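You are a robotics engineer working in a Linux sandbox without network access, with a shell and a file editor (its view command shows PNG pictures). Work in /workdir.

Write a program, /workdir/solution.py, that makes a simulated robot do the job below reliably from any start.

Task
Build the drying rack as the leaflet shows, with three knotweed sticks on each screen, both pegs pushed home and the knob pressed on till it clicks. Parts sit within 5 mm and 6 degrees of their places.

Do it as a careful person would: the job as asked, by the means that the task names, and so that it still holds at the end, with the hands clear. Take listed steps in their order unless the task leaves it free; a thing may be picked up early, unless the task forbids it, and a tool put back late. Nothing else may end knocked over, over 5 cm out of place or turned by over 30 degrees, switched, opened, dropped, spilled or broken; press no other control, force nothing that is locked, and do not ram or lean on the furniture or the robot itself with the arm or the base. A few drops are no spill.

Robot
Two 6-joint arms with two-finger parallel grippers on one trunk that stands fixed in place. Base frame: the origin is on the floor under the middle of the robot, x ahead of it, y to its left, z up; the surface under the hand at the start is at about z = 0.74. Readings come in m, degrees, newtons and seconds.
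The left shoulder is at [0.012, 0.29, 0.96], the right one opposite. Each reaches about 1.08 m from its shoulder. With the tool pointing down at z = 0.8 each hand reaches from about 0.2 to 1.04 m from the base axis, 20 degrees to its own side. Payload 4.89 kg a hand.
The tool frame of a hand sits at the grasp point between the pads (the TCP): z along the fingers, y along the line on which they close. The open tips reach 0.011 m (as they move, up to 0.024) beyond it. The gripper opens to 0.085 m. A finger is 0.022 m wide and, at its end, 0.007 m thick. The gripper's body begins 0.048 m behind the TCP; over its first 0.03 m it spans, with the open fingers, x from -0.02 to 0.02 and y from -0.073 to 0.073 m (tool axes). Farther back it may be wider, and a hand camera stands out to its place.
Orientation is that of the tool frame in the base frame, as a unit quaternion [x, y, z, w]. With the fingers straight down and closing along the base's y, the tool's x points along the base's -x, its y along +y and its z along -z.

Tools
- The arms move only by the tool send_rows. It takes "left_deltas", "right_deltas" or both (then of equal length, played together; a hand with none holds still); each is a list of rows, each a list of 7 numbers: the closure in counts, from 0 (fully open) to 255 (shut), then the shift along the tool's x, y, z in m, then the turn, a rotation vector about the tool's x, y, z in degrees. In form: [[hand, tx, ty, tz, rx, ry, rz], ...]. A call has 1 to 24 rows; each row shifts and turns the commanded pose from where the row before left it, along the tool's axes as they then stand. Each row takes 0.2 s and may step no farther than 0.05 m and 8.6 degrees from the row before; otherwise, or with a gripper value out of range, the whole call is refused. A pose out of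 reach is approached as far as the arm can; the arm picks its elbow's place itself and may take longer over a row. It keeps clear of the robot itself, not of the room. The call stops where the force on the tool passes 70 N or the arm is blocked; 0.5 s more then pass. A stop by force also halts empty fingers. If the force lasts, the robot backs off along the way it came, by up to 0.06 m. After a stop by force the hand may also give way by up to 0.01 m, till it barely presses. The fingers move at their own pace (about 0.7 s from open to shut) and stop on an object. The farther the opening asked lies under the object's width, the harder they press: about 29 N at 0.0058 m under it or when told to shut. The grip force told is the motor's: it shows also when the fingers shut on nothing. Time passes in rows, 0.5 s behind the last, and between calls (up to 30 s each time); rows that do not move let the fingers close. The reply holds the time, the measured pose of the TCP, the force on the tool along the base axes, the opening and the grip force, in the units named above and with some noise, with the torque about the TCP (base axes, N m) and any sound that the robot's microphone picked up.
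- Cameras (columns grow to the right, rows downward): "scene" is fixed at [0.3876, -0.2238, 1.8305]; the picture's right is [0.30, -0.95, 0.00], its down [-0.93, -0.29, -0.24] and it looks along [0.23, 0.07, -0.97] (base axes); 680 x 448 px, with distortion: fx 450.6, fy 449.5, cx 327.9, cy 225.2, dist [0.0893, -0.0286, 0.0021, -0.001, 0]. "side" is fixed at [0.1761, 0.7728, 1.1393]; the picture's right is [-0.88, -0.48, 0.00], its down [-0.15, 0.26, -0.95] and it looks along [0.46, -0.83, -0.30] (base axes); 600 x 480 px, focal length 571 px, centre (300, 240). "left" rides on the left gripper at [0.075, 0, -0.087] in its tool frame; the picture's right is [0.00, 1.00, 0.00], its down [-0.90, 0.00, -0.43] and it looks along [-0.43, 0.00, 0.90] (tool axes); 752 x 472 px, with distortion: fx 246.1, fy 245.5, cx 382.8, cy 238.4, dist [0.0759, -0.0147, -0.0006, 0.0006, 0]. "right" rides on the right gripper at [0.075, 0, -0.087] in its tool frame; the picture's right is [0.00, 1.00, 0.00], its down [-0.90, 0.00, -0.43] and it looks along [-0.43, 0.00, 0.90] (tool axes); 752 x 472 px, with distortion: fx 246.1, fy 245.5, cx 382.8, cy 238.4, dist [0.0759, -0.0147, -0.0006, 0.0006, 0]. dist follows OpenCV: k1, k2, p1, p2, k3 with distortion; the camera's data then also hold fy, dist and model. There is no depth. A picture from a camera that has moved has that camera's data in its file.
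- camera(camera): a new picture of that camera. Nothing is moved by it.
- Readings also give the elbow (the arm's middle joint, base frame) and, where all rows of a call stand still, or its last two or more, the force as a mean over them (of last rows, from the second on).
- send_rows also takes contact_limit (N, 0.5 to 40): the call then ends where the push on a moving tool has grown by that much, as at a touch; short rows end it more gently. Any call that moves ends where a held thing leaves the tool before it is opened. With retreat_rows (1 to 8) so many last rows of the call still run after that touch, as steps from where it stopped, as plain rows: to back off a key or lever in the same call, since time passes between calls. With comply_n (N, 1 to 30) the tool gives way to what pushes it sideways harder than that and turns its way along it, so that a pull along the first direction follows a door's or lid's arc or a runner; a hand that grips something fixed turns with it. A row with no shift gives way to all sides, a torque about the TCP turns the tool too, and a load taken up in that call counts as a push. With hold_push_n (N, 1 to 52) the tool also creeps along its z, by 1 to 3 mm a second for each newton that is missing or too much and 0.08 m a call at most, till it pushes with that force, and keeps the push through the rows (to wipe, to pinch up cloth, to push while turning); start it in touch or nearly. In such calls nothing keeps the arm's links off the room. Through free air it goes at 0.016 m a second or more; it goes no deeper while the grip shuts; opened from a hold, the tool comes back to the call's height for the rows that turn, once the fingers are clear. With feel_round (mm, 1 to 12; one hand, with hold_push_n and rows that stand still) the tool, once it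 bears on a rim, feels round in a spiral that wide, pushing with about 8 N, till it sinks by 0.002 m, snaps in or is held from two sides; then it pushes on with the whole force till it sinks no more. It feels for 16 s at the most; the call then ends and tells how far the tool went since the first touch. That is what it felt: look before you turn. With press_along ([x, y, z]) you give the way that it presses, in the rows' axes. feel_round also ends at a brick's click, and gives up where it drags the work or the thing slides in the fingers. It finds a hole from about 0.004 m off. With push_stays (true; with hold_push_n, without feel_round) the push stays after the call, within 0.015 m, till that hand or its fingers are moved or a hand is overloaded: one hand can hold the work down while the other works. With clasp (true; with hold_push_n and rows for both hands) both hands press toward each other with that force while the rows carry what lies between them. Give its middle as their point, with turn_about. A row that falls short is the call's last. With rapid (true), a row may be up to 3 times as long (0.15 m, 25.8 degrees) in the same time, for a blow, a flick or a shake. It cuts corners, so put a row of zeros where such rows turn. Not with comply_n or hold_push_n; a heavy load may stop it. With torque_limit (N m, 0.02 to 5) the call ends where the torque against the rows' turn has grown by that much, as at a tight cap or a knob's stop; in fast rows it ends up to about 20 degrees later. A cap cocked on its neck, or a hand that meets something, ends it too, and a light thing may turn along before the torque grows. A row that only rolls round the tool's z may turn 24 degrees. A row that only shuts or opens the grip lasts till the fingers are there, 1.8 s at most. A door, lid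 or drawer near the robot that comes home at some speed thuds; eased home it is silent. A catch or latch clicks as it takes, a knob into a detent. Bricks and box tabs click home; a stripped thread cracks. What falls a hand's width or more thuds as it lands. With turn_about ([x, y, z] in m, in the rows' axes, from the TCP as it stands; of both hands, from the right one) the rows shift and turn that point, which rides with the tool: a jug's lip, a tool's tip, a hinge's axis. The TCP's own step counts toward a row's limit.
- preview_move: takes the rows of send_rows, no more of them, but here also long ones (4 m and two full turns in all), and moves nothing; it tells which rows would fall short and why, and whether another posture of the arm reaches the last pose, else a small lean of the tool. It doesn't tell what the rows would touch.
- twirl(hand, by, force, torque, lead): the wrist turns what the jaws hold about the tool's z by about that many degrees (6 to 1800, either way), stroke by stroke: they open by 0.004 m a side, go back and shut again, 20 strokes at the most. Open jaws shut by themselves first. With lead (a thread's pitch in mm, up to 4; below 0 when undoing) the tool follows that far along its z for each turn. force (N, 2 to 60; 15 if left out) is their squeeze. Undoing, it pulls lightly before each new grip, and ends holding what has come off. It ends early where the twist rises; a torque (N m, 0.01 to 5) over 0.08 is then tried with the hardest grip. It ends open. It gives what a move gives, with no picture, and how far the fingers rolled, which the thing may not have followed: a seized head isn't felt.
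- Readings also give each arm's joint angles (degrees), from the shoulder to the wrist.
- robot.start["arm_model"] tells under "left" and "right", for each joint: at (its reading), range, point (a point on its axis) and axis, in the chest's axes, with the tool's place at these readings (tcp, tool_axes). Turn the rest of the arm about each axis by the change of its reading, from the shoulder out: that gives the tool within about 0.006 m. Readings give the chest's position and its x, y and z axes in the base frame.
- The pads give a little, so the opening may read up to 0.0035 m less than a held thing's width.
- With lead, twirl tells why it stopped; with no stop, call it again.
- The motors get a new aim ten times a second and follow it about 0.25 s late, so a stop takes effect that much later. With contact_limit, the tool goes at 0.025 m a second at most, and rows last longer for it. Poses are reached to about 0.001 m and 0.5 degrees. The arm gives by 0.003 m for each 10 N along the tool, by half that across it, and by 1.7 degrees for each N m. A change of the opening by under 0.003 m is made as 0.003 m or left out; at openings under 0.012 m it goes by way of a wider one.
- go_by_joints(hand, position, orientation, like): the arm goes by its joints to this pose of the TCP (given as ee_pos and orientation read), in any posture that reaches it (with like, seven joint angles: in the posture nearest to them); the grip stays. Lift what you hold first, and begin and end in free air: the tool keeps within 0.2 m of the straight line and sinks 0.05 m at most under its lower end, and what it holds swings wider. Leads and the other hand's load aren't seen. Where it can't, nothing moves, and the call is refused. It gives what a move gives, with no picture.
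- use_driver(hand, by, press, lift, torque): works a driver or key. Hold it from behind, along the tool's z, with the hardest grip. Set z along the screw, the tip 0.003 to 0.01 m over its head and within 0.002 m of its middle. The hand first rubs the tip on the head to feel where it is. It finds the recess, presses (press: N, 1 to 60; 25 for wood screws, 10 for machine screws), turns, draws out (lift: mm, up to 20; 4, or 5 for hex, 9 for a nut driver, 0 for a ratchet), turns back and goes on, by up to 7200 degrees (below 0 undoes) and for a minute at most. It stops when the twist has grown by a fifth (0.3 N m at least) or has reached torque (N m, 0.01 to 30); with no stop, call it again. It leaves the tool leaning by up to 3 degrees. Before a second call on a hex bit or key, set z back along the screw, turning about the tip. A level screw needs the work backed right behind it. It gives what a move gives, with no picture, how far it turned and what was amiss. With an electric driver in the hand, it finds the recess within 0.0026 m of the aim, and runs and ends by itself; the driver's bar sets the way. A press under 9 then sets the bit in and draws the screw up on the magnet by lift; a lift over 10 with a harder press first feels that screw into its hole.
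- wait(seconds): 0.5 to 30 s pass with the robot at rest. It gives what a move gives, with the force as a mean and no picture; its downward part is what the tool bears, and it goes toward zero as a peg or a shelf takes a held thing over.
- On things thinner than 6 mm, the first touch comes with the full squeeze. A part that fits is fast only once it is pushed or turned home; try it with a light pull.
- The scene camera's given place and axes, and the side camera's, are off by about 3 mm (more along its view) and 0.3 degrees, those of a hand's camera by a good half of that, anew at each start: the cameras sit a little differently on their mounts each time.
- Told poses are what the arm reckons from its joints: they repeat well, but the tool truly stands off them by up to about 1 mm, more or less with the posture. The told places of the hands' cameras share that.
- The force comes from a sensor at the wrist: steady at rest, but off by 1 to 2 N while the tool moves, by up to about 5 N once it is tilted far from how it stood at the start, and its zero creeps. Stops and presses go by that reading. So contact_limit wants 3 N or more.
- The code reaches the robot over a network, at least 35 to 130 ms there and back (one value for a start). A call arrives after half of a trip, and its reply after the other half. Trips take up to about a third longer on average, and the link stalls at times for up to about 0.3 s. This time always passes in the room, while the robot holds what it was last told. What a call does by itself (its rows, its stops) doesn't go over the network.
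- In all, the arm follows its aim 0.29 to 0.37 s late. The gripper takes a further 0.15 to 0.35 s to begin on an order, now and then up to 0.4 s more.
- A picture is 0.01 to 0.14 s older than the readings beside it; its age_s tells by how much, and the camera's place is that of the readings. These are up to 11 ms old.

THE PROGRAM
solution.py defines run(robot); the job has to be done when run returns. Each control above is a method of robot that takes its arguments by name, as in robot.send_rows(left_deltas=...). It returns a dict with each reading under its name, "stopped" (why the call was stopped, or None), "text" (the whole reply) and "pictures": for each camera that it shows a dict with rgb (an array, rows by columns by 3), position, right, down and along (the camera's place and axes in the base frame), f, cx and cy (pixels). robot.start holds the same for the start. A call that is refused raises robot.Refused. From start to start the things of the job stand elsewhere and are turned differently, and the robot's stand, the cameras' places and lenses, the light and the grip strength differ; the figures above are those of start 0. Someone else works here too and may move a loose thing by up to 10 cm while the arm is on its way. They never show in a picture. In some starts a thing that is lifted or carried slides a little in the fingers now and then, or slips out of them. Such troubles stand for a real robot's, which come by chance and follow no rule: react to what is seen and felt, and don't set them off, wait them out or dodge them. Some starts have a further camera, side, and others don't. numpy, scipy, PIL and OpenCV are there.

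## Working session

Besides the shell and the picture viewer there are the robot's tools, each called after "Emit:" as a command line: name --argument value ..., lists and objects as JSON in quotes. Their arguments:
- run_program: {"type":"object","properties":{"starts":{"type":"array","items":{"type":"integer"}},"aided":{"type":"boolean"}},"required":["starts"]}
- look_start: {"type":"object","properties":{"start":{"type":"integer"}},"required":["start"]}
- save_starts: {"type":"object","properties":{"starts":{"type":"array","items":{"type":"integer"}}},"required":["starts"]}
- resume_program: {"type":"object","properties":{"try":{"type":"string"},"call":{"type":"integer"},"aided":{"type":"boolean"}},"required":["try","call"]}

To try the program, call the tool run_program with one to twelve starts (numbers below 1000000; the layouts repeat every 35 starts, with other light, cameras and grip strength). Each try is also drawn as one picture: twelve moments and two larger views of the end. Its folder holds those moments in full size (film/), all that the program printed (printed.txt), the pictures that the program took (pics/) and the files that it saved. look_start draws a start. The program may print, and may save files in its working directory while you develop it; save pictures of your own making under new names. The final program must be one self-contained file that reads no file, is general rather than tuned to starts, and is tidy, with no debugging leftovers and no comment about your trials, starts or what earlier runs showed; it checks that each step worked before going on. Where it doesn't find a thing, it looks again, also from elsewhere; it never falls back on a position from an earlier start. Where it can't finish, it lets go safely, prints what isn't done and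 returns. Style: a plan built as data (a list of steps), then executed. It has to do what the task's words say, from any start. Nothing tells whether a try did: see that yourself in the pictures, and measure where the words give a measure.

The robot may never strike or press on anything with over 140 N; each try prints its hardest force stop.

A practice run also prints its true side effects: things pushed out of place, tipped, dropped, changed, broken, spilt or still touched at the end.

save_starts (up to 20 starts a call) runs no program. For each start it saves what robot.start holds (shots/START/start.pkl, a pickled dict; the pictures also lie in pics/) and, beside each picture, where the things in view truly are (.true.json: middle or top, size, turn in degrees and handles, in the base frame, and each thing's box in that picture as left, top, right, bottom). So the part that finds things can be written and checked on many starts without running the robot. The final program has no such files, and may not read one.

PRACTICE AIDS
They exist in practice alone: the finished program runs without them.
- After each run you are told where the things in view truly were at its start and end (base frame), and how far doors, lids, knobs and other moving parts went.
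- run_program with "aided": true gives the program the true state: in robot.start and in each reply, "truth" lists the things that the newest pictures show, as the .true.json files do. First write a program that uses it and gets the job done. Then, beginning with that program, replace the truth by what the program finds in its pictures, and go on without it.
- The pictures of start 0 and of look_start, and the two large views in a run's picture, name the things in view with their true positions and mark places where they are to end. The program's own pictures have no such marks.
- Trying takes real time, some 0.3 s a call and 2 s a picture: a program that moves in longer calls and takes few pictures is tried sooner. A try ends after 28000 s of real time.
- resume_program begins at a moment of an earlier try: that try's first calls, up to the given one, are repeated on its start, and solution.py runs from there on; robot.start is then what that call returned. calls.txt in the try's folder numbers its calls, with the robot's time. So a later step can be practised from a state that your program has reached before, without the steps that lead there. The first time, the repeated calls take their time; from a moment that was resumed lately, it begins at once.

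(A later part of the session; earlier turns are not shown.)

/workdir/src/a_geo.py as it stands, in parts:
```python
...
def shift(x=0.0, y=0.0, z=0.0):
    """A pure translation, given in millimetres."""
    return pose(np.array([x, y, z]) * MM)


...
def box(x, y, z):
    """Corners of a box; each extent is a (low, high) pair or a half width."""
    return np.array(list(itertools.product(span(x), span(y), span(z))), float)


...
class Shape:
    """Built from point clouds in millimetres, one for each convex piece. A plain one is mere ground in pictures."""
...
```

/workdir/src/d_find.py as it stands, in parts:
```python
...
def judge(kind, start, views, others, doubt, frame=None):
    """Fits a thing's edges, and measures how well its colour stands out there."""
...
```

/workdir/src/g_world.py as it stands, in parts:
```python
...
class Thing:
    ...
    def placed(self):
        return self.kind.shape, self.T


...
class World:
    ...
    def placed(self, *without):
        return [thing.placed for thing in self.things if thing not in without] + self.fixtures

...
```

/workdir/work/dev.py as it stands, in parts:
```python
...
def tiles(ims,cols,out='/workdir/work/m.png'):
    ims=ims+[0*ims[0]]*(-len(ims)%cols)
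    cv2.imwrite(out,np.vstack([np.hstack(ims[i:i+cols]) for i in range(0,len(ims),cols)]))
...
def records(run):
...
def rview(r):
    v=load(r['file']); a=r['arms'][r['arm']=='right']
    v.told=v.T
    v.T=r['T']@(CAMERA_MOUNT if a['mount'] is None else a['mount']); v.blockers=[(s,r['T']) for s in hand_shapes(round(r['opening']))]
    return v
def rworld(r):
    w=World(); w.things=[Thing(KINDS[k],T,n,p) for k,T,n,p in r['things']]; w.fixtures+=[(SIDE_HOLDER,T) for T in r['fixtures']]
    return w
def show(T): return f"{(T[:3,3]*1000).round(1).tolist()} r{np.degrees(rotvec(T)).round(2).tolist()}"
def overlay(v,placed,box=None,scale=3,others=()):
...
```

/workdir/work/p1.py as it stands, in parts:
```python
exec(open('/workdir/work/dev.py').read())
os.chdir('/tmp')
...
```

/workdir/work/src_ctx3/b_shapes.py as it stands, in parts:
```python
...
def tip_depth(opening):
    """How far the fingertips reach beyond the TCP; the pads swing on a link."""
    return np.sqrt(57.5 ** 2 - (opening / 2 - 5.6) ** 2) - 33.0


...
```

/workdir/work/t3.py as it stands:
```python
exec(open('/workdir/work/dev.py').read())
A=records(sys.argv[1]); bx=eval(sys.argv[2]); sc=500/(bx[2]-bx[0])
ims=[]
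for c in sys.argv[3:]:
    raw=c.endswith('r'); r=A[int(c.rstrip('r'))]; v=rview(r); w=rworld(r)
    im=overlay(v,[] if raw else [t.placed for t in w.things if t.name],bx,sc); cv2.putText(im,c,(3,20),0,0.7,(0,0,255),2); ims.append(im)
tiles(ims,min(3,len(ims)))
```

View /workdir/work/m.png

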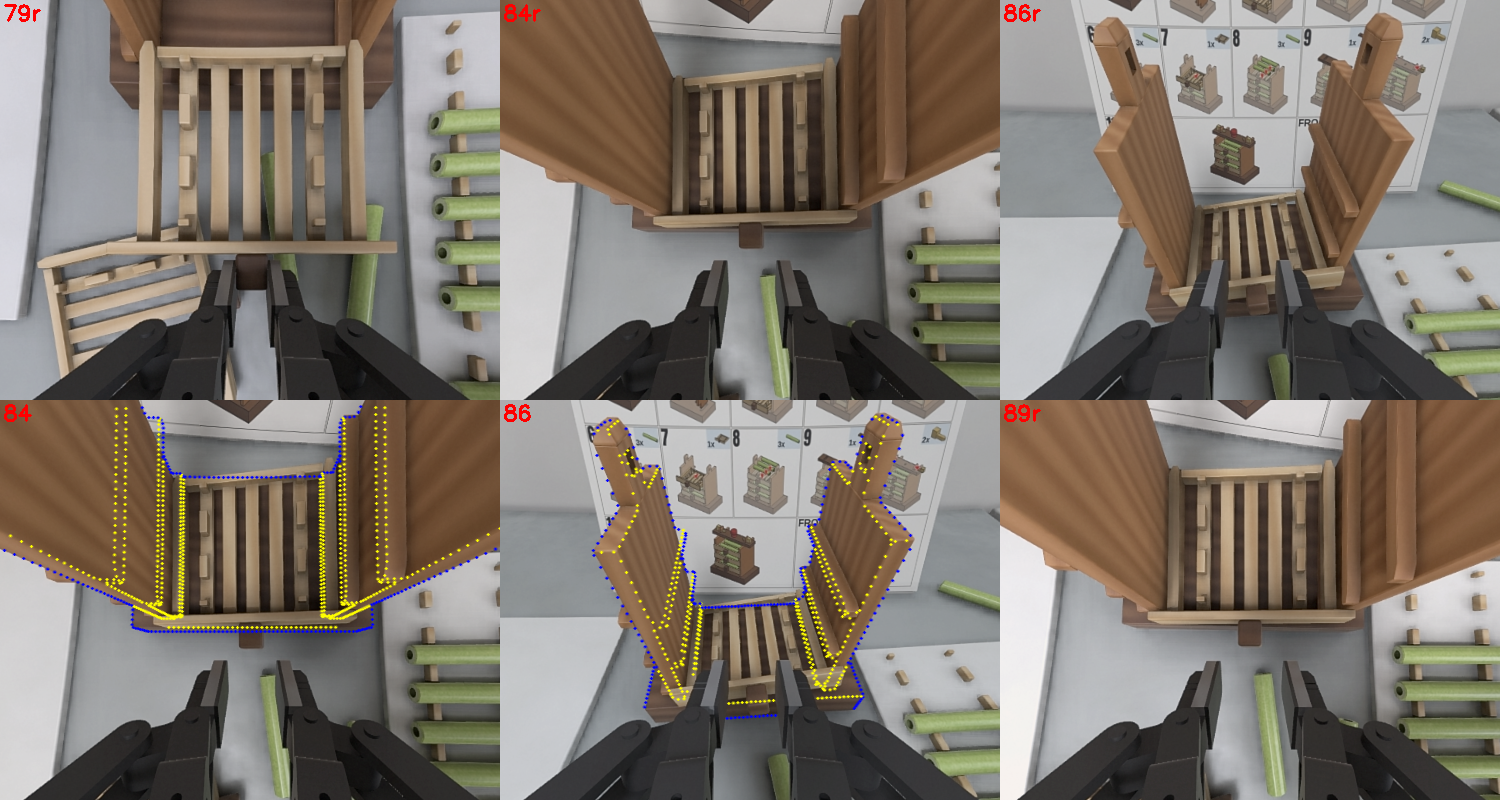

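```bash
cd /workdir; grep -E "SETBACK|UNSAFE" -B7 -A4 runs/024_start125/log.txt | grep -v " pic " | cut -c1-230
```

```text
[184] refit screen e0.57 c0.87 n352 at [695.0, 203.3, 746.9] h-89.5 d[0.7, 0.7, -1.5] r[0.4, -0.2, 0.2]
[184] settled e0.00 c0.00 n0 at [694.5, 203.2, 748.1] h-89.5 d[-0.5, -0.1, 1.2] r[-0.2, 0.5, -0.0]
[185]   mv r 1  t 330.1 [597.3, 202.1, 800.0] err [-0.2, -0.3, 0.1] 0.26 F [0.9, 1.3, -0.5] w 32.3 M [-0.16, 0.07, -0.08] 
[186]   mv r 1 {'contact_limit': 6} t 331.8 [609.1, 202.3, 777.4] err [-0.8, -0.2, -0.7] 0.26 F [1.2, 1.8, -0.4] w 32.3 M [-0.24, 0.11, -0.11] 
[187]   mv r 1  t 333.9 [609.1, 202.3, 777.4] err [-0.5, -0.1, -0.5] 0.08 F [1.3, 2.0, -0.3] w 16.0 M [-0.25, 0.13, -0.12] 
[188]   mv r 2  t 335.1 [609.2, 202.3, 827.6] err [0.1, 0.0, 0.2] 0.0 F [1.5, 1.6, -0.6] w 8.4 M [-0.2, 0.12, -0.1] STOP stopped in row 2 (right hand): the held thing left the tool; the commanded pose is now the
[188] SETBACK fit the top screen the screen has slipped out of the fingers
[189]   mv r 2  t 336.2 [584.9, 201.9, 871.2] err [0.4, -0.2, 0.1] 0.0 F [1.7, 1.6, -0.9] w 8.4 M [-0.2, 0.15, -0.1] 
[189] STEP fit the top screen cpu 62 real 607
[190]   mv r 24  t 341.8 [719.8, -199.9, 1126.3] err [1.0, 0.1, -0.1] 0.26 F [0.6, 1.0, -1.2] w 8.4 M [-0.16, 0.03, -0.05] 
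[191]   mv r 20  t 346.5 [361.1, -700.2, 1101.9] err [1.1, -0.2, 1.9] 0.16 F [0.3, -0.2, 0.3] w 8.4 M [0.03, 0.06, -0.01] 
--
[273] settled e0.00 c0.00 n0 at [605.4, -469.2, 748.4] h-0.9 d[0.0, -0.1, 0.3] r[-0.6, 0.1, 0.0]
[274]   mv r 1  t 484.5 [605.4, -469.2, 798.2] err [-0.1, 0.1, 0.2] 0.16 F [0.0, -0.4, 0.0] w 59.6 M [0.04, 0.02, 0.01] 
[275]   mv r 1 {'contact_limit': 6} t 486.1 [605.6, -469.0, 772.8] err [0.1, 0.2, -0.2] 0.16 F [-0.3, -0.5, 0.3] w 59.6 M [0.06, -0.04, 0.0] 
[276]   mv r 1  t 488.1 [605.7, -469.0, 772.8] err [0.2, 0.1, -0.1] 0.37 F [-0.2, 0.1, 1.1] w 44.0 M [0.03, 0.07, -0.02] 
[277]   mv r 2  t 489.2 [605.5, -469.4, 823.0] err [-0.2, -0.4, 0.2] 0.0 F [0.1, -0.5, -1.4] w 44.0 M [0.05, 0.01, -0.01] 
[278]   mv r 18  t 491.7 [646.5, -379.0, 1001.0] err [-28.1, -222.0, 2.9] 54.73 F [0.0, -0.7, 0.0] w 37.7 M [0.1, 0.02, 0.01] STOP stopped in row 10 (right hand): the held thing left the tool; the commanded pose is now th
[278]   TEXT heard: thud
[278] SETBACK fit the rail the rail has slipped out of the fingers
[278] STEP fit the rail cpu 78 real 866
[279]   mv r 13  t 495.1 [360.0, -699.2, 1101.1] err [-0.0, 0.8, 1.1] 0.26 F [0.4, -0.2, 0.1] w 37.7 M [0.05, 0.08, -0.01] 
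[280]   mv l 10  t 497.8 [390.6, 249.1, 1059.9] err [0.6, -0.9, -0.1] 0.1 F [0.6, 0.7, -0.1] w 85.3 M [-0.1, 0.09, -0.02] 
--
[299] refit rail e0.79 c0.91 n346 at [639.0, -428.0, 752.2] h8.0 d[-3.2, -0.9, 1.1] r[0.7, 0.1, -0.2]
[299] settled e0.00 c0.00 n0 at [639.0, -428.0, 752.2] h8.0 d[0.0, 0.0, 0.0] r[0.0, -0.0, 0.0]
[300]   mv r 1  t 531.5 [639.6, -437.3, 801.0] err [-0.5, -0.1, 0.1] 0.42 F [0.4, -0.3, 1.4] w 60.3 M [0.0, 0.06, 0.03] 
[301]   mv r 1 {'contact_limit': 6} t 533.2 [639.3, -432.4, 776.9] err [-0.2, 0.1, 0.5] 0.5 F [-0.1, -0.4, 1.5] w 60.3 M [0.01, -0.02, 0.0] 
[302]   mv r 1  t 535.3 [639.3, -432.5, 776.9] err [-0.2, -0.0, 0.4] 0.3 F [0.1, -0.9, 1.4] w 44.0 M [0.05, -0.02, -0.02] 
[303]   mv r 2  t 536.4 [639.3, -432.7, 826.9] err [0.0, -0.2, 0.0] 0.11 F [-0.1, -0.4, 0.3] w 35.6 M [0.04, 0.01, -0.02] STOP stopped in row 2 (right hand): the held thing left the tool; the commanded pose is now the
[303] SETBACK fit the rail the rail has slipped out of the fingers
[304]   mv r 2  t 537.5 [640.7, -441.3, 875.7] err [0.0, 0.8, -0.3] 0.11 F [0.0, -0.2, 0.3] w 35.6 M [0.01, 0.02, -0.02] 
[304] STEP fit the rail cpu 82 real 934
[305]   mv r 24  t 543.1 [447.3, -674.6, 1055.8] err [0.2, 0.3, 0.4] 0.16 F [0.4, -0.2, -0.1] w 35.6 M [0.03, 0.08, -0.01] 
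[306]   mv r 8  t 545.4 [359.7, -700.0, 1100.0] err [-0.3, -0.0, 0.0] 0.36 F [0.6, -0.2, 0.0] w 35.6 M [0.03, 0.09, 0.0] 
--
[324]   mv r 1  t 574.5 [439.1, -180.3, 1079.7] err [-0.4, -0.2, -0.1] 0.41 F [0.2, -0.3, 0.3] w 60.8 M [0.04, 0.05, 0.0] 
[325]   mv r 11  t 577.4 [642.2, -437.4, 824.5] err [-0.1, -0.1, -0.4] 0.13 F [0.0, -0.2, 1.5] w 60.8 M [-0.03, 0.02, -0.01] 
[326] refit rail e0.55 c0.75 n334 at [642.7, -430.7, 747.5] h6.4 d[2.2, -7.8, -4.2] r[-0.8, -0.1, -1.6]
[326] settled e0.00 c0.00 n0 at [642.0, -432.5, 748.8] h6.4 d[-0.7, -1.8, 1.3] r[-10.2, -1.0, 0.0]
[327]   mv r 2  t 578.7 [641.7, -432.8, 798.5] err [-0.3, -0.2, 0.1] 0.27 F [-0.1, -0.3, 0.3] w 60.8 M [0.03, 0.0, -0.01] 
[328]   mv r 1 {'contact_limit': 6} t 580.5 [642.0, -433.0, 779.2] err [-0.0, -0.4, 5.8] 0.36 F [0.2, -0.1, 1.7] w 60.8 M [0.05, 0.01, 0.01] STOP stopped in row 1 (right hand): the force on the tool changed by as much as was asked
[328] SETBACK fit the rail the fingers met something on their way
[329]   mv r 2  t 581.5 [641.7, -432.9, 828.7] err [-0.1, 0.0, -0.5] 0.0 F [-0.2, 0.1, 0.1] w 60.8 M [-0.02, -0.02, -0.02] 
[329] STEP fit the rail cpu 85 real 999
[329] choice right wanted 1.4 grasp 0 spin 1 opening 60 seat 0
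[330]   mv r 1  t 582.5 [641.9, -432.5, 823.4] err [-0.1, 0.1, 0.0] 0.51 F [0.2, -0.1, 0.0] w 60.8 M [-0.01, 0.03, 0.0] 
[331] refit rail e0.03 c-0.08 n334 at [641.8, -434.0, 748.9] h5.3 d[-0.2, -1.5, 0.1] r[0.1, 0.2, -1.1]
[331] SETBACK fit the rail the rail is not where it was
[331] STEP fit the rail cpu 85 real 1001
[332]   mv r 13  t 585.9 [359.6, -700.1, 1099.4] err [-0.4, -0.1, -0.6] 0.16 F [0.1, -0.1, 0.3] w 60.8 M [0.01, 0.04, -0.01] 
[333]   mv l 15  t 589.7 [509.7, 400.3, 1109.1] err [-0.3, 0.3, -0.9] 0.4 F [0.1, 0.4, -0.2] w 85.3 M [-0.08, 0.02, -0.02] 
```

```bash
cd /workdir; grep -E "SETBACK|UNSAFE" -B6 -A2 runs/024_start133/log.txt | grep -v " pic " | cut -c1-230; grep -h "check" runs/024_start133/log.txt | cut -c1-120
```

```text
[65] STEP fit the bottom screen cpu 29 real 248
[65] choice right wanted 1.4 grasp 0 spin 0 opening 32 seat 0
[66]   mv r 1  t 119.8 [633.9, -176.1, 987.7] err [-0.3, 0.2, 0.3] 0.11 F [0.0, 0.2, -0.4] w 32.4 M [-0.03, 0.0, 0.0] 
[67]   mv r 23  t 125.5 [485.8, -210.6, 813.2] err [0.4, -0.9, 0.5] 0.18 F [-1.8, 3.2, 0.3] w 32.4 M [-0.43, -0.24, 0.07] 
[68] refit screen e0.23 c0.32 n334 at [416.9, -124.5, 740.8] h43.3 d[2.9, 2.2, 1.4] r[0.8, 0.9, 2.6]
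[68] SETBACK fit the bottom screen the screen is not where it was
[68] STEP fit the bottom screen cpu 29 real 259
[69]   mv r 16  t 129.7 [360.3, -700.3, 1099.7] err [0.3, -0.3, -0.3] 0.53 F [-0.3, 0.0, 0.1] w 32.4 M [0.0, -0.03, -0.01] 
--
[225]   mv l 1  t 428.3 [496.8, -183.1, 791.6] err [0.6, 0.3, -0.5] 0.14 F [-0.4, -0.3, -1.1] w 22.4 M [0.02, -0.06, -0.01] 
[226]   mv l 1 {'contact_limit': 6} t 429.9 [495.4, -181.1, 767.4] err [0.3, 1.0, 0.2] 0.14 F [-0.1, -0.7, -0.6] w 22.4 M [0.09, -0.02, 0.0] 
[227]   mv l 1  t 431.2 [495.4, -181.1, 767.4] err [0.2, 0.7, 0.2] 0.09 F [-0.5, -0.3, -0.5] w 15.9 M [0.08, -0.09, 0.02] 
[228]   mv l 2  t 432.3 [495.6, -181.0, 817.3] err [0.2, 0.1, -0.1] 0.0 F [0.1, 0.0, -2.5] w 15.9 M [0.0, 0.0, -0.02] 
[229]   mv l 24  t 435.8 [305.4, -308.1, 838.6] err [50.6, -48.6, -60.5] 89.07 F [0.5, -0.1, -1.7] w 15.9 M [-0.02, 0.07, -0.01] 
[229]   TEXT left hand out of reach, approached as far as the arm can: row 12 (row 12: the arm would meet the other arm; short by 0.007 m and 7.0 degrees)
[230] SETBACK fit the top screen row 1 steps farther than a row can; nothing moved
[230] STEP fit the top screen cpu 75 real 748
[231]   mv l 7  t 438.1 [495.1, -181.3, 817.9] err [-0.3, -0.2, 0.5] 0.38 F [-0.2, -0.3, -1.8] w 15.9 M [0.04, -0.06, -0.01] 
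--
[238]   mv l 1  t 447.0 [496.3, -182.5, 791.9] err [0.1, 0.2, -0.2] 0.3 F [0.3, 0.4, -1.3] w 21.9 M [-0.06, 0.04, 0.03] 
[239]   mv l 1 {'contact_limit': 6} t 448.7 [494.4, -181.7, 767.1] err [-0.7, -0.2, -0.0] 0.19 F [-0.1, 0.0, -1.4] w 21.9 M [-0.05, -0.03, -0.01] 
[240]   mv l 1  t 450.0 [494.4, -181.7, 766.8] err [-0.4, -0.1, -0.3] 0.12 F [0.0, 0.2, -1.2] w 15.9 M [-0.06, -0.01, 0.01] 
[241]   mv l 2  t 451.1 [494.6, -181.5, 816.4] err [0.2, 0.2, -0.4] 0.11 F [-0.5, -0.3, -2.2] w 15.9 M [0.02, -0.09, -0.02] 
[242]   mv l 24  t 454.5 [305.1, -308.3, 838.2] err [50.4, -48.7, -60.8] 88.68 F [0.3, 0.4, -2.3] w 15.9 M [-0.08, 0.03, 0.0] 
[242]   TEXT left hand out of reach, approached as far as the arm can: row 12 (row 12: the arm would meet the other arm; short by 0.007 m and 7.0 degrees)
[243] SETBACK fit the top screen row 1 steps farther than a row can; nothing moved
[243] STEP fit the top screen cpu 76 real 776
[244]   mv l 7  t 456.9 [493.8, -181.7, 816.2] err [-0.6, 0.0, -0.6] 0.15 F [0.0, -0.2, -1.4] w 15.9 M [0.01, 0.0, 0.01] 
--
[323]   mv r 21  t 610.1 [520.8, -427.9, 822.4] err [0.8, 0.1, -0.5] 0.3 F [-0.3, 0.0, 0.5] w 60.5 M [0.01, -0.03, 0.01] 
[324] refit rail e0.77 c0.90 n346 at [518.4, -429.3, 748.3] h2.3 d[-0.6, -1.5, 0.0] r[-0.4, -0.9, 0.8]
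[324] settled e0.00 c0.00 n0 at [518.4, -429.2, 748.5] h2.3 d[0.0, 0.0, 0.2] r[0.1, -0.1, -0.0]
[325]   mv r 1  t 611.3 [518.7, -429.6, 797.5] err [0.5, -0.4, -0.6] 0.35 F [-0.5, 0.3, 0.7] w 60.5 M [-0.04, -0.07, 0.01] 
[326]   mv r 1 {'contact_limit': 6} t 612.9 [518.6, -429.0, 783.7] err [0.3, 0.2, 10.6] 0.33 F [-0.4, 0.1, -0.1] w 60.5 M [0.0, -0.06, 0.0] STOP stopped in row 1 (right hand): the force on the tool changed by as much as was asked;
[326] SETBACK fit the rail the fingers met something on their way
[327]   mv r 2  t 614.0 [518.3, -429.4, 833.2] err [-0.3, -0.5, -0.5] 0.11 F [-0.3, -0.3, -0.3] w 60.5 M [0.05, -0.04, -0.01] 
[327] STEP fit the rail cpu 90 real 1037
--
[328]   mv r 1  t 614.9 [517.6, -429.3, 822.9] err [-0.5, -0.1, -0.2] 0.5 F [-0.2, 0.3, 0.1] w 60.5 M [-0.04, -0.02, 0.01] 
[329] refit rail e0.82 c0.91 n334 at [518.2, -429.8, 748.2] h2.4 d[-0.3, -0.6, -0.3] r[0.2, 0.1, 0.0]
[329] settled e0.00 c0.00 n0 at [518.2, -429.9, 748.5] h2.4 d[0.0, -0.0, 0.2] r[-0.1, -0.1, -0.0]
[330]   mv r 1  t 616.0 [518.3, -430.5, 798.0] err [0.3, -0.6, -0.1] 0.46 F [0.1, 0.8, 0.4] w 60.5 M [-0.1, 0.02, 0.01] 
[331]   mv r 1 {'contact_limit': 6} t 617.6 [518.5, -429.9, 784.6] err [0.4, -0.0, 11.5] 0.46 F [0.0, 0.0, -0.6] w 60.5 M [0.0, -0.02, 0.0] STOP stopped in row 1 (right hand): the force on the tool changed by as much as was asked;
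[331] SETBACK fit the rail the fingers met something on their way
[332]   mv r 2  t 618.7 [517.6, -429.5, 834.8] err [-0.8, 0.8, 0.2] 0.26 F [-0.4, 0.4, -0.3] w 60.5 M [-0.06, -0.05, -0.01] 
[332] STEP fit the rail cpu 90 real 1046
[49] check fit the first side True [ 0.5  0.3 -0.8 -0.1  0.2  0.1]
[65] check fit the second side True [-0.2  1.  -0.3 -0.1 -0.1 -0.1]
[101] check fit the bottom screen True [ 0.4 -1.   0.5  0.1 -0.2  0.1]
[118] check fit the front stick of the bottom screen True [ 0.3  0.1  0.1 -0.  -0.3 -0.2]
[133] check fit the middle stick of the bottom screen True [-0.2 -0.2  0.3 -0.1  0.1  0.2]
[149] check fit the back stick of the bottom screen True [ 0.7 -0.3  0.1  0.  -0.3  0.1]
[167] check fit the middle screen True [-1.4 -0.8  0.8 -0.1  0.2 -0.1]
[184] check fit the front stick of the middle screen True [ 1.3  0.8 -0.2  0.2 -0.7  0.3]
[202] check fit the middle stick of the middle screen True [ 0.4  0.3  0.   0.  -0.4 -0.1]
[217] check fit the back stick of the middle screen True [ 1.1  0.8  0.   0.  -0.7  0.1]
[270] check fit the top screen True [-0.  -0.3  0.3  0.2 -0.2  0.1]
[286] check fit the front stick of the top screen True [ 0.3  0.3  0.7  0.2 -1.2  0.5]
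[303] check fit the middle stick of the top screen True [-2.6 -0.4  4.4  0.   3.   0.4]
[305] check fit the middle stick of the top screen True [-0.9 -0.4 -0.7  0.   3.6  0.1]
[321] check fit the back stick of the top screen True [-1.5 -0.4 -0.5 -0.   1.   0. ]
[349] check fit the rail True [-0.6  0.5 -0.2 -0.2 -0.1 -0. ]
[366] check fit the first peg True [-6.5  0.4  1.6  0.1 -0.8 -0.1]
[378] check push home the first peg True [-0.2  0.6 -0.3  1.5 -0.4 -0.1]
[397] check fit the second peg True [ 3.9 -0.8  0.5 -4.1 -1.2 -3. ]
[406] check push home the second peg True [-0.4  0.4  0.7 -1.2 -0.3 -0.3]
[424] check fit the knob True [-0.2  0.   1.8 -0.1 -0.6 -0. ]
[433] check press on the knob True [-0.2  0.1  0.8 -0.9  0.2  0.1]
```

```bash
cd /workdir; awk -F'[][]' '$2>=286 && $2<=306' runs/024_start133/log.txt | grep -v " pic " | cut -c1-200;  awk -F'[][]' '$2>=15 && $2<=33' runs/024_start133/log.txt | grep -vE " pic |found" | cut -c1-200; python work/t3.py 024_start133 "(130,0,630,400)" 296r 298r 303r 305r 324r 68r
```

```text
[286] rack e0.59 c0.00 n265 at [635.4, -109.2, 771.3] h-90.2 d[0.3, 0.1, -0.7] r[-0.0, 0.1, -0.2]
[286] refit top screen e0.53 c0.61 n205 at [635.7, -109.5, 871.5] h-90.2 d[-0.3, -0.3, -0.0] r[-0.0, 0.0, 0.0]
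[286] refit stick e0.55 c0.91 n91 at [602.0, -109.7, 884.2] h-89.7 d[0.3, -0.3, 0.7] r[-1.2, -0.2, 0.5]
[286] check fit the front stick of the top screen True [ 0.3  0.3  0.7  0.2 -1.2  0.5]
[286] STEP fit the middle stick of the top screen cpu 81 real 919
[286] choice right wanted 1.4 grasp 0 spin 1 opening 30 seat 0
[287]   mv r 1  t 546.9 [616.9, -124.6, 953.7] err [-0.1, 0.0, 0.3] 0.07 F [-1.5, 0.8, -0.7] w 30.5 M [-0.11, -0.17, 0.02] 
[288]   mv r 24  t 553.1 [427.4, -175.3, 832.9] err [0.5, -0.9, 0.1] 0.35 F [-0.2, 0.5, -0.3] w 30.5 M [-0.08, -0.02, 0.0] 
[289]   mv r 2  t 554.1 [494.0, -209.3, 818.7] err [0.3, 0.3, 0.0] 0.29 F [-0.5, 0.3, 0.3] w 30.5 M [-0.02, -0.05, 0.0] 
[290] refit stick e0.64 c0.95 n100 at [508.2, -205.1, 747.7] h16.2 d[0.7, 0.2, -0.4] r[-0.4, 1.2, -1.0]
[290] settled e0.00 c0.00 n0 at [506.9, -205.5, 748.0] h16.3 d[-1.4, -0.4, 0.3] r[0.5, -1.6, 0.1]
[291]   mv r 1  t 555.5 [492.4, -210.1, 793.2] err [-0.1, -0.4, -0.2] 0.25 F [-0.1, 0.1, 0.3] w 30.5 M [-0.01, 0.02, 0.0] 
[292]   mv r 1 {'contact_limit': 6} t 557.2 [492.3, -210.1, 768.4] err [-0.2, -0.4, -0.0] 0.31 F [-0.5, 0.1, 0.2] w 30.5 M [-0.01, -0.06, 0.01] 
[293]   mv r 1  t 558.5 [492.3, -210.2, 768.4] err [-0.1, -0.3, -0.0] 0.45 F [-0.1, 0.6, 0.3] w 15.1 M [-0.08, -0.01, -0.01] 
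[294]   mv r 2  t 559.6 [492.1, -210.0, 818.2] err [-0.2, 0.2, -0.2] 0.0 F [-0.3, 0.6, -0.4] w 15.1 M [-0.1, -0.02, -0.01] 
[295]   mv r 19  t 569.0 [635.5, -123.6, 961.5] err [-0.2, 0.9, 0.6] 0.39 F [-0.1, 0.2, 0.1] w 15.1 M [-0.04, 0.0, 0.01] 
[296] refit stick e0.49 c0.84 n69 at [635.5, -111.4, 941.1] h-90.0 d[-0.1, -2.8, 0.0] r[1.8, 0.0, -0.0]
[296] refit stick e0.50 c0.85 n69 at [635.5, -111.2, 940.4] h-90.0 d[-0.1, -2.5, -0.6] r[2.6, 0.0, -0.0]
[296] rack e0.60 c0.00 n256 at [635.4, -109.6, 771.5] h-90.2 d[0.0, -0.4, -0.5] r[-0.0, 0.1, 0.0]
[296] refit top screen e0.52 c0.51 n182 at [635.8, -109.8, 871.6] h-90.1 d[-0.2, -0.2, 0.1] r[-0.0, -0.0, 0.1]
[297]   mv r 1  t 570.3 [635.5, -121.0, 926.2] err [-0.3, 0.4, 0.3] 0.25 F [-0.2, 0.0, -0.4] w 15.1 M [0.0, -0.02, 0.0] 
[298] refit stick e0.49 c0.79 n62 at [635.4, -108.9, 905.2] h-89.9 d[0.0, 0.5, -0.2] r[0.0, -0.0, 0.0]
[298] refit stick e0.49 c0.80 n60 at [635.4, -107.8, 903.5] h-89.9 d[0.0, 1.6, -1.9] r[1.1, 0.0, 0.0]
[298] rack e0.59 c0.00 n233 at [635.4, -109.7, 771.6] h-90.1 d[-0.0, -0.2, -0.4] r[-0.1, 0.1, 0.1]
[298] refit top screen e0.52 c0.42 n135 at [635.6, -109.8, 871.5] h-90.0 d[-0.3, -0.1, 0.0] r[-0.1, 0.0, 0.1]
[299]   mv r 1  t 571.6 [635.6, -121.3, 925.9] err [-0.1, 0.5, -0.2] 0.32 F [-0.5, 0.0, -0.1] w 15.1 M [-0.02, -0.06, 0.01] 
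[300]   mv r 5 {'contact_limit': 6} t 573.6 [635.7, -122.2, 907.4] err [-0.0, -0.4, 1.3] 0.33 F [-0.7, -0.8, 2.5] w 15.1 M [0.18, -0.02, 0.02] 
[300] seated [ 0.4  0.  -1.3 -2.5 -4.7 -2.1]
[301]   mv r 1  t 574.9 [635.6, -121.9, 906.1] err [-0.1, 0.1, -0.4] 0.33 F [-0.4, 0.3, 0.0] w 20.5 M [-0.03, -0.03, 0.01] 
[302]   mv r 2  t 576.0 [635.5, -120.0, 951.0] err [-0.2, 0.2, -0.1] 0.16 F [-0.1, 0.1, -0.5] w 20.5 M [-0.03, 0.0, -0.01] 
[303] rack e0.62 c0.00 n234 at [635.7, -110.0, 771.5] h-90.0 d[0.3, -0.2, -0.5] r[-0.0, 0.1, 0.1]
[303] refit top screen e0.54 c0.49 n180 at [636.1, -110.0, 871.5] h-90.0 d[-0.2, 0.0, 0.0] r[-0.0, 0.0, -0.0]
[303] refit stick e0.54 c0.95 n98 at [635.7, -107.3, 887.9] h-89.7 d[-0.4, 2.6, 4.4] r[3.0, -0.0, 0.4]
[303] check fit the middle stick of the top screen True [-2.6 -0.4  4.4  0.   3.   0.4]
[304]   mv r 9  t 579.0 [635.5, -40.3, 985.0] err [-0.6, 0.3, -0.2] 0.4 F [1.0, -2.5, -1.7] w 20.5 M [0.1, 0.13, -0.14] 
[305] rack e0.57 c0.00 n229 at [635.8, -110.2, 771.6] h-90.0 d[0.2, -0.2, -0.4] r[0.1, -0.0, -0.0]
[305] refit top screen e0.57 c0.65 n223 at [635.9, -110.2, 871.5] h-90.1 d[-0.5, -0.0, 0.0] r[0.0, 0.0, -0.0]
[305] refit stick e0.55 c0.97 n86 at [635.6, -109.2, 882.8] h-89.9 d[-0.4, 0.9, -0.7] r[3.6, -0.0, 0.1]
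[305] check fit the middle stick of the top screen True [-0.9 -0.4 -0.7  0.   3.6  0.1]
[305] STEP fit the back stick of the top screen cpu 88 real 980
[305] choice right wanted 0.3 grasp 0 spin 0 opening 20 seat 1
[306]   mv r 24  t 585.2 [721.3, -252.8, 1006.6] err [-0.2, -0.7, 0.3] 0.37 F [-0.2, 0.5, -0.7] w 20.5 M [-0.07, 0.0, 0.01] 
[16]   mv r 9  t 25.4 [439.3, -179.2, 1079.6] err [-0.7, 0.8, -0.4] 0.26 F [0.1, 0.6, 0.1] w 85.3 M [-0.08, 0.01, -0.01] 
[17] choice right wanted 1.4 grasp 0 spin 0 opening 32 seat 0
[17] choice right wanted 1.4 grasp 0 spin 0 opening 32 seat 0
[17] relay screen [ 0.418 -0.136]
[18]   mv r 1  t 51.9 [439.7, -179.2, 1079.8] err [-0.1, 0.5, -0.1] 0.15 F [0.4, 0.3, -0.1] w 32.1 M [-0.03, 0.07, -0.02] 
[19]   mv r 15  t 55.6 [665.3, -20.8, 821.2] err [0.2, 0.1, -0.3] 0.29 F [-1.0, 3.0, 1.2] w 32.1 M [-0.45, -0.11, -0.06] 
[20] refit screen e0.61 c0.83 n351 at [670.8, 88.3, 748.2] h-3.1 d[-0.3, -0.4, -0.4] r[0.2, -0.2, 0.0]
[20] settled e0.00 c0.00 n0 at [670.8, 88.2, 748.6] h-3.1 d[-0.0, -0.2, 0.4] r[-0.3, 0.1, -0.0]
[21]   mv r 1  t 56.7 [665.2, -8.6, 800.1] err [-0.2, 0.4, 0.2] 0.4 F [-0.8, 2.7, 0.9] w 32.1 M [-0.38, -0.09, -0.03] 
[22]   mv r 1 {'contact_limit': 6} t 58.4 [666.9, 4.1, 778.8] err [0.8, 0.6, 0.5] 0.31 F [-0.2, 2.8, 1.0] w 32.1 M [-0.42, -0.03, 0.01] 
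[23]   mv r 1  t 60.5 [666.8, 4.0, 778.7] err [0.4, 0.3, 0.2] 0.05 F [-0.4, 2.9, 1.3] w 15.9 M [-0.44, -0.06, 0.0] 
[24]   mv r 2  t 61.6 [667.0, 4.0, 828.8] err [0.2, 0.0, 0.1] 0.11 F [-0.7, 2.4, 0.0] w 15.9 M [-0.34, -0.09, -0.05] 
[25]   mv r 12  t 64.9 [468.1, -191.1, 819.0] err [-0.8, -0.5, -0.8] 0.25 F [-1.8, 3.2, -0.1] w 15.9 M [-0.42, -0.25, 0.08] 
[26] refit screen e0.63 c0.68 n492 at [412.1, -127.2, 788.7] h41.3 d[-0.1, 0.0, -1.0] r[0.1, -0.0, 0.1]
[26] refit screen e0.64 c0.68 n492 at [412.1, -127.2, 788.7] h41.3 d[-0.1, -0.0, -1.0] r[0.2, -0.0, 0.1]
[27]   mv r 1  t 66.1 [469.3, -190.1, 790.8] err [0.4, 0.5, -0.0] 0.39 F [-1.5, 3.1, -0.3] w 15.9 M [-0.4, -0.21, 0.09] 
[28] refit screen e0.68 c0.75 n492 at [413.4, -126.2, 760.6] h41.3 d[0.1, -0.0, 0.1] r[-0.0, 0.0, -0.0]
[28] refit screen e0.68 c0.75 n492 at [413.4, -126.2, 760.6] h41.3 d[0.1, -0.0, 0.1] r[0.0, 0.0, -0.0]
[29]   mv r 1  t 67.2 [469.2, -190.5, 790.4] err [0.4, 0.0, -0.4] 0.35 F [-1.8, 3.3, -0.3] w 15.9 M [-0.43, -0.26, 0.08] 
[30]   mv r 5 {'contact_limit': 3.5} t 69.2 [468.8, -190.5, 770.5] err [0.0, -0.0, -0.3] 0.49 F [-1.5, 3.0, -0.4] w 15.9 M [-0.38, -0.2, 0.08] 
[30] seated [-0.2  0.   0.3 -2.4 -6.4  5.2]
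[31]   mv r 1  t 70.5 [468.8, -190.5, 770.5] err [0.0, -0.0, -0.2] 0.32 F [-1.9, 2.6, 0.1] w 25.1 M [-0.32, -0.26, 0.03] 
[32]   mv r 2  t 71.6 [483.0, -207.3, 809.1] err [-0.5, 0.1, -0.5] 0.0 F [-1.6, 3.1, -0.3] w 25.1 M [-0.37, -0.2, 0.07] 
[33] refit screen e0.68 c0.84 n350 at [413.8, -126.5, 738.8] h40.8 d[0.4, -0.1, -0.8] r[0.3, -0.0, -0.0]
[33] settled e0.00 c0.00 n0 at [414.0, -126.7, 739.4] h40.8 d[0.1, -0.2, 0.6] r[-0.3, -0.1, 0.0]
[33] STEP fit the first side cpu 27 real 150
[33] choice right wanted 1.4 grasp 1 spin 0 opening 32 seat 0
```

View /workdir/work/m.png

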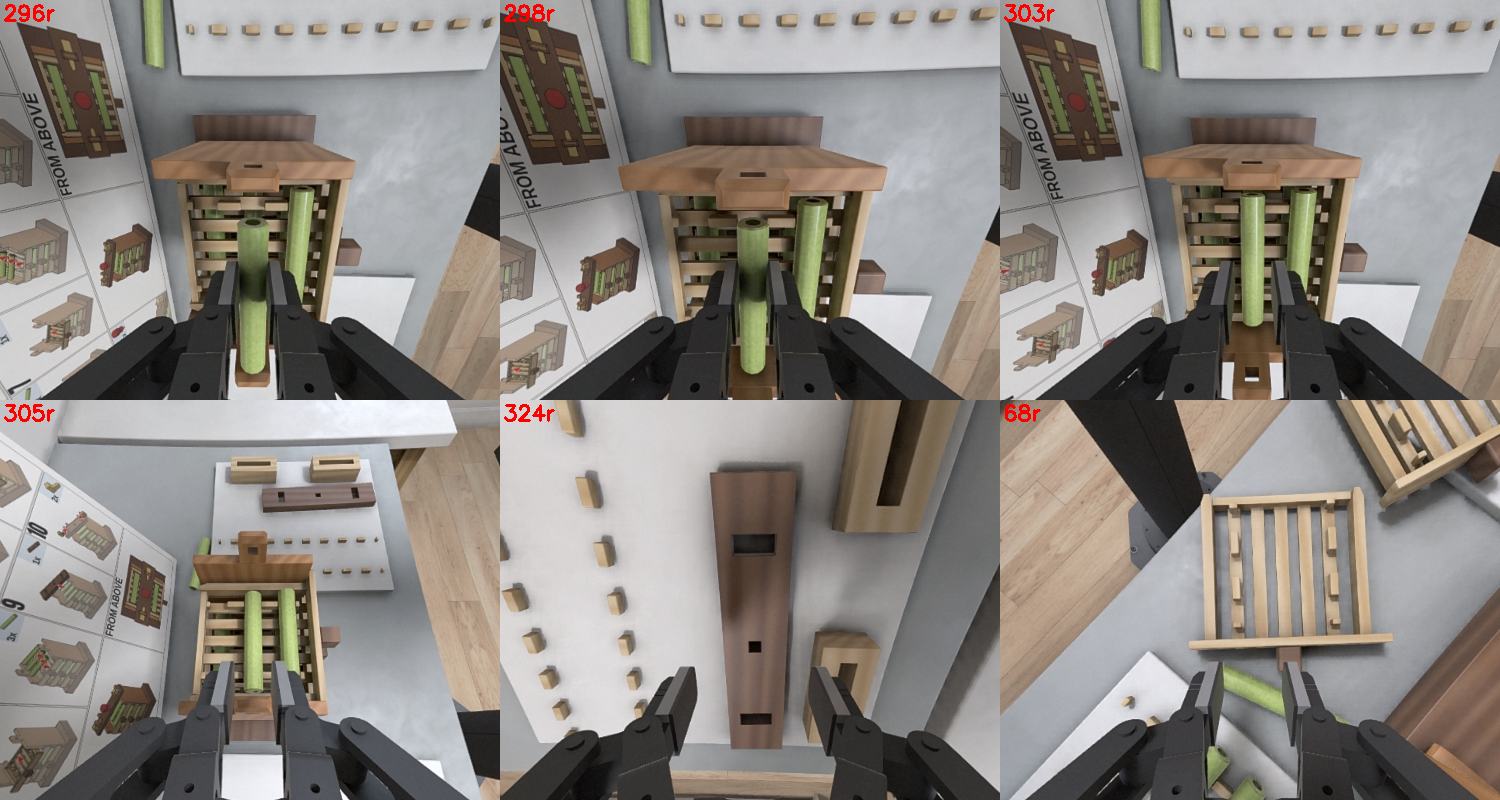

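```bash
cd /workdir; cat > work/t4.py <<'E'
exec(open('/workdir/work/dev.py').read())
os.chdir('/tmp')
A=records(sys.argv[1]); ims=[]
for c in map(int,sys.argv[2:]):
    r=A[c]; v=rview(r); w=rworld(r); a=r['arms'][r['arm']=='right']; t=w.things[a['load']]
    T0=r['T']@a['in_hand']; pads=r['T']@shift(z=tip_depth(r['opening'])-8)
    res=judge(t.kind,T0,[v],w.placed(t),(1.2,.3,1.2,.3,1.2,.3),pads)
    for T in (T0,res.T):
        im=overlay(v,[(t.kind.shape,T)],(340,200,430,390),5); cv2.putText(im,f"{c} {(inv(r['T'])@T)[:3,3].round(4)*1000}",(3,20),0,0.6,(0,0,255),2); ims.append(im)
tiles(ims,len(ims))
E
python work/t4.py 024_start133 296 298; for r in runs/024_start*; do grep -A2 -E "pic " $r/log.txt | grep "refit stick" | awk '{print $1,$4,$6,$(NF-5),$(NF-4),$(NF-3),$(NF-2),$(NF-1),$NF}' | awk 'NR%2==1' | head -30 | tr '\n' ';' | cut -c1-10 >/dev/null; done
```

```text
(no output)
```

View /workdir/work/m.png

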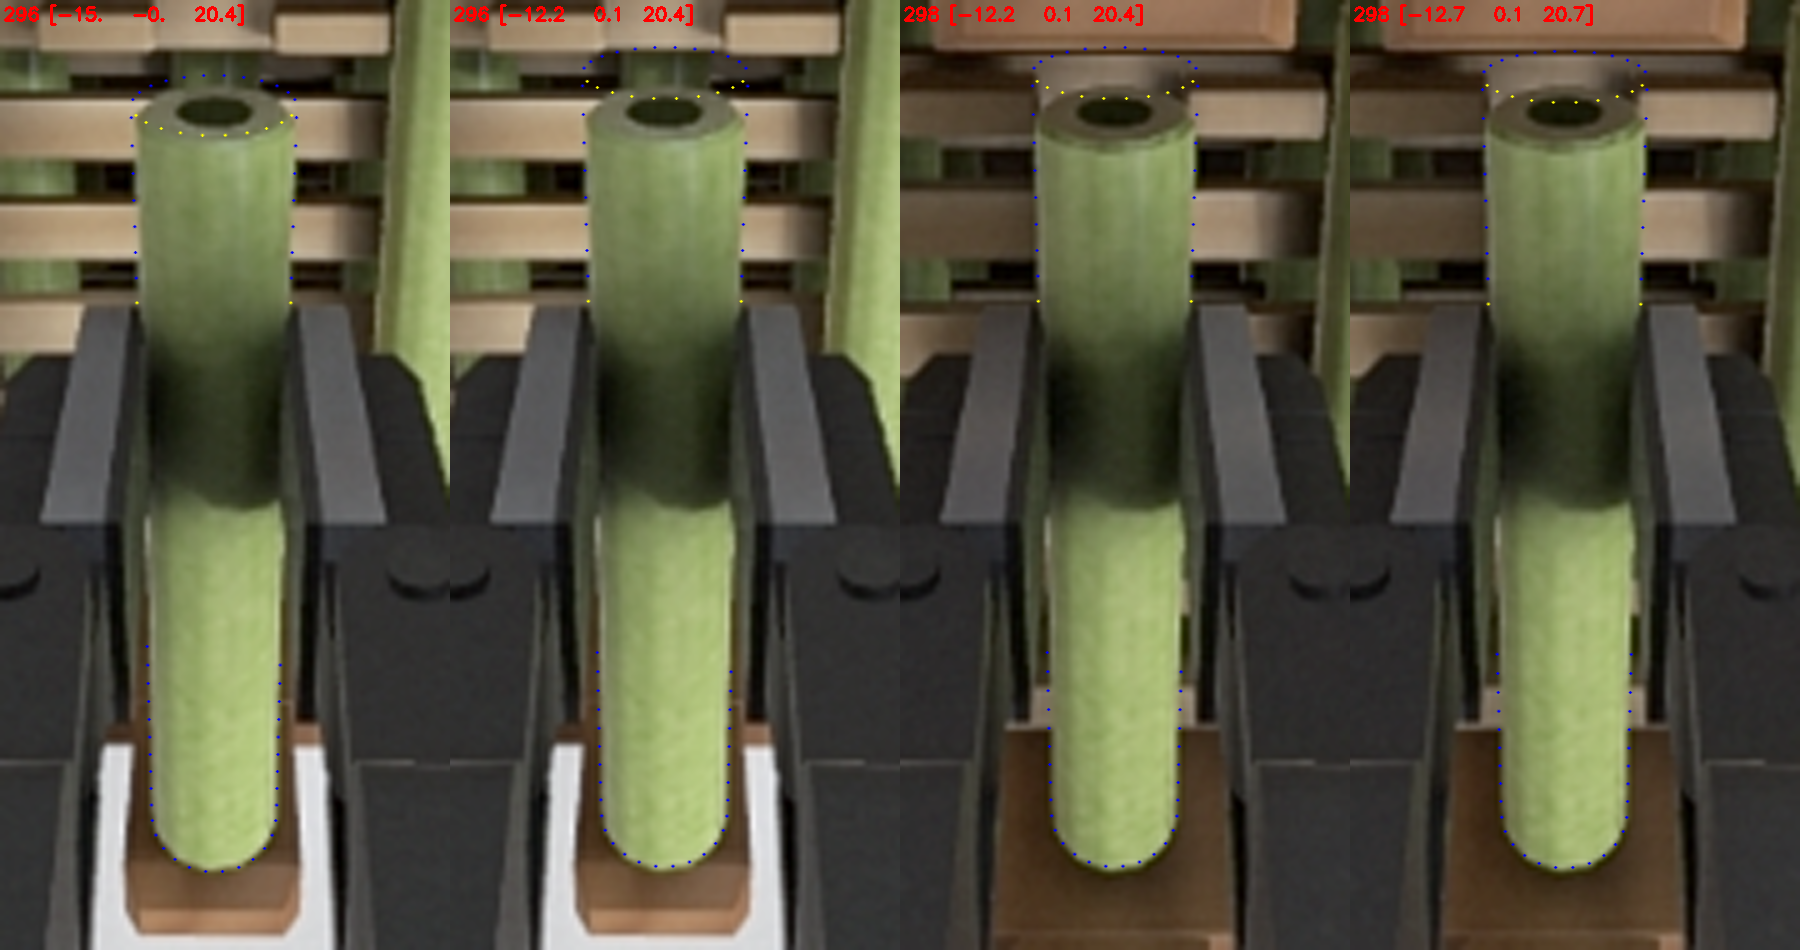

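```bash
cd /workdir; cat > work/t5.py <<'E'
exec(open('/workdir/work/dev.py').read())
os.chdir('/tmp')
A=records('024_start133'); ims=[]
r=A[324]; v=rview(r); w=rworld(r)
print([show(T) for s,T in w.fixtures[1:]])
r2=A[305]; v2=rview(r2)
B=records('024_start125'); 
ims.append(overlay(v,w.fixtures[1:],(380,0,620,380),2.5))
ims.append(overlay(v,[(Shape([box(18,45,(-25,-0.5))],3),T) for s,T in w.fixtures[1:]],(380,0,620,380),2.5))
r=A[329]; v=rview(r)
ims.append(overlay(v,w.fixtures[1:],(380,0,620,380),2.5))
tiles(ims,3)
E
python work/t5.py; grep -E "found side|refit side|settled" runs/024_start133/log.txt | head -12 | cut -c1-150; awk -F'[][]' '$2>=332 && $2<=338' runs/024_start133/log.txt | grep -vE " pic " | cut -c1-200
```

```text
['[635.2, -489.7, 774.3] r[-0.02, -0.06, 90.31]', '[485.2, -489.0, 773.2] r[0.01, -0.07, -90.02]']
[17] found side e0.51 c0.82 n954 at [635.2, -489.7, 774.3] h90.3
[17] found side e0.56 c0.71 n606 at [485.2, -489.0, 773.2] h-90.0
[20] settled e0.00 c0.00 n0 at [670.8, 88.2, 748.6] h-3.1 d[-0.0, -0.2, 0.4] r[-0.3, 0.1, -0.0]
[33] settled e0.00 c0.00 n0 at [414.0, -126.7, 739.4] h40.8 d[0.1, -0.2, 0.6] r[-0.3, -0.1, 0.0]
[36] refit side e0.62 c0.92 n171 at [485.3, -489.2, 773.5] h-90.0 d[0.1, -0.2, 0.3] r[0.2, -0.0, 0.0]
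[36] settled e0.00 c0.00 n0 at [485.1, -489.1, 774.9] h-90.0 d[-0.2, 0.1, 1.4] r[0.0, -0.0, 0.0]
[42] refit side e0.57 c0.93 n135 at [635.5, -43.5, 825.6] h-90.1 d[-0.4, 0.0, -0.8] r[0.0, 0.3, -0.0]
[42] refit side e0.57 c0.93 n134 at [635.5, -43.5, 825.4] h-90.1 d[-0.4, 0.0, -1.0] r[0.0, 0.3, -0.0]
[44] refit side e0.57 c0.92 n136 at [635.3, -43.0, 801.1] h-90.1 d[0.0, 0.0, -0.3] r[0.0, 0.0, -0.0]
[44] refit side e0.57 c0.92 n134 at [635.4, -43.0, 801.1] h-90.1 d[0.1, 0.0, -0.3] r[0.0, 0.0, -0.0]
[49] refit side e0.56 c0.74 n170 at [635.8, -43.2, 771.2] h-90.0 d[0.3, -0.5, -0.8] r[0.2, 0.1, 0.1]
[52] refit side e0.68 c0.92 n172 at [635.5, -489.2, 773.6] h90.0 d[0.4, 0.5, -0.7] r[0.1, -0.1, -0.3]
[332]   mv r 2  t 618.7 [517.6, -429.5, 834.8] err [-0.8, 0.8, 0.2] 0.26 F [-0.4, 0.4, -0.3] w 60.5 M [-0.06, -0.05, -0.01] 
[332] STEP fit the rail cpu 90 real 1046
[332] choice right wanted 1.4 grasp 0 spin 1 opening 52 seat 0
[333]   mv r 1  t 620.0 [517.8, -429.6, 834.7] err [-0.3, 0.4, 0.0] 0.17 F [-0.4, 0.4, -0.4] w 52.4 M [-0.06, -0.05, 0.0] 
[334]   mv r 24  t 625.6 [517.4, -429.5, 825.4] err [-0.5, 0.3, 1.0] 0.5 F [-0.3, 0.2, 0.4] w 52.4 M [-0.03, -0.04, 0.0] 
[335]   mv r 3  t 626.9 [518.1, -429.8, 823.2] err [0.2, 0.1, 0.1] 0.38 F [-0.1, 0.3, -0.2] w 52.4 M [-0.04, 0.0, 0.0] 
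[336] refit rail e0.78 c0.96 n346 at [519.1, -430.3, 748.4] h2.5 d[0.9, -0.4, -0.1] r[0.1, 0.5, 0.1]
[336] settled e0.00 c0.00 n0 at [519.1, -430.3, 748.5] h2.5 d[-0.0, -0.0, 0.2] r[-0.1, 0.0, 0.0]
[337]   mv r 1  t 628.1 [519.5, -430.5, 798.6] err [0.1, -0.2, 0.5] 0.42 F [0.0, 0.3, 0.3] w 52.4 M [-0.03, 0.0, 0.01] 
[338]   mv r 1 {'contact_limit': 6} t 629.8 [519.2, -430.7, 773.2] err [-0.0, -0.4, 0.1] 0.31 F [-0.1, 0.2, 0.1] w 52.4 M [-0.03, 0.0, 0.0] 
```

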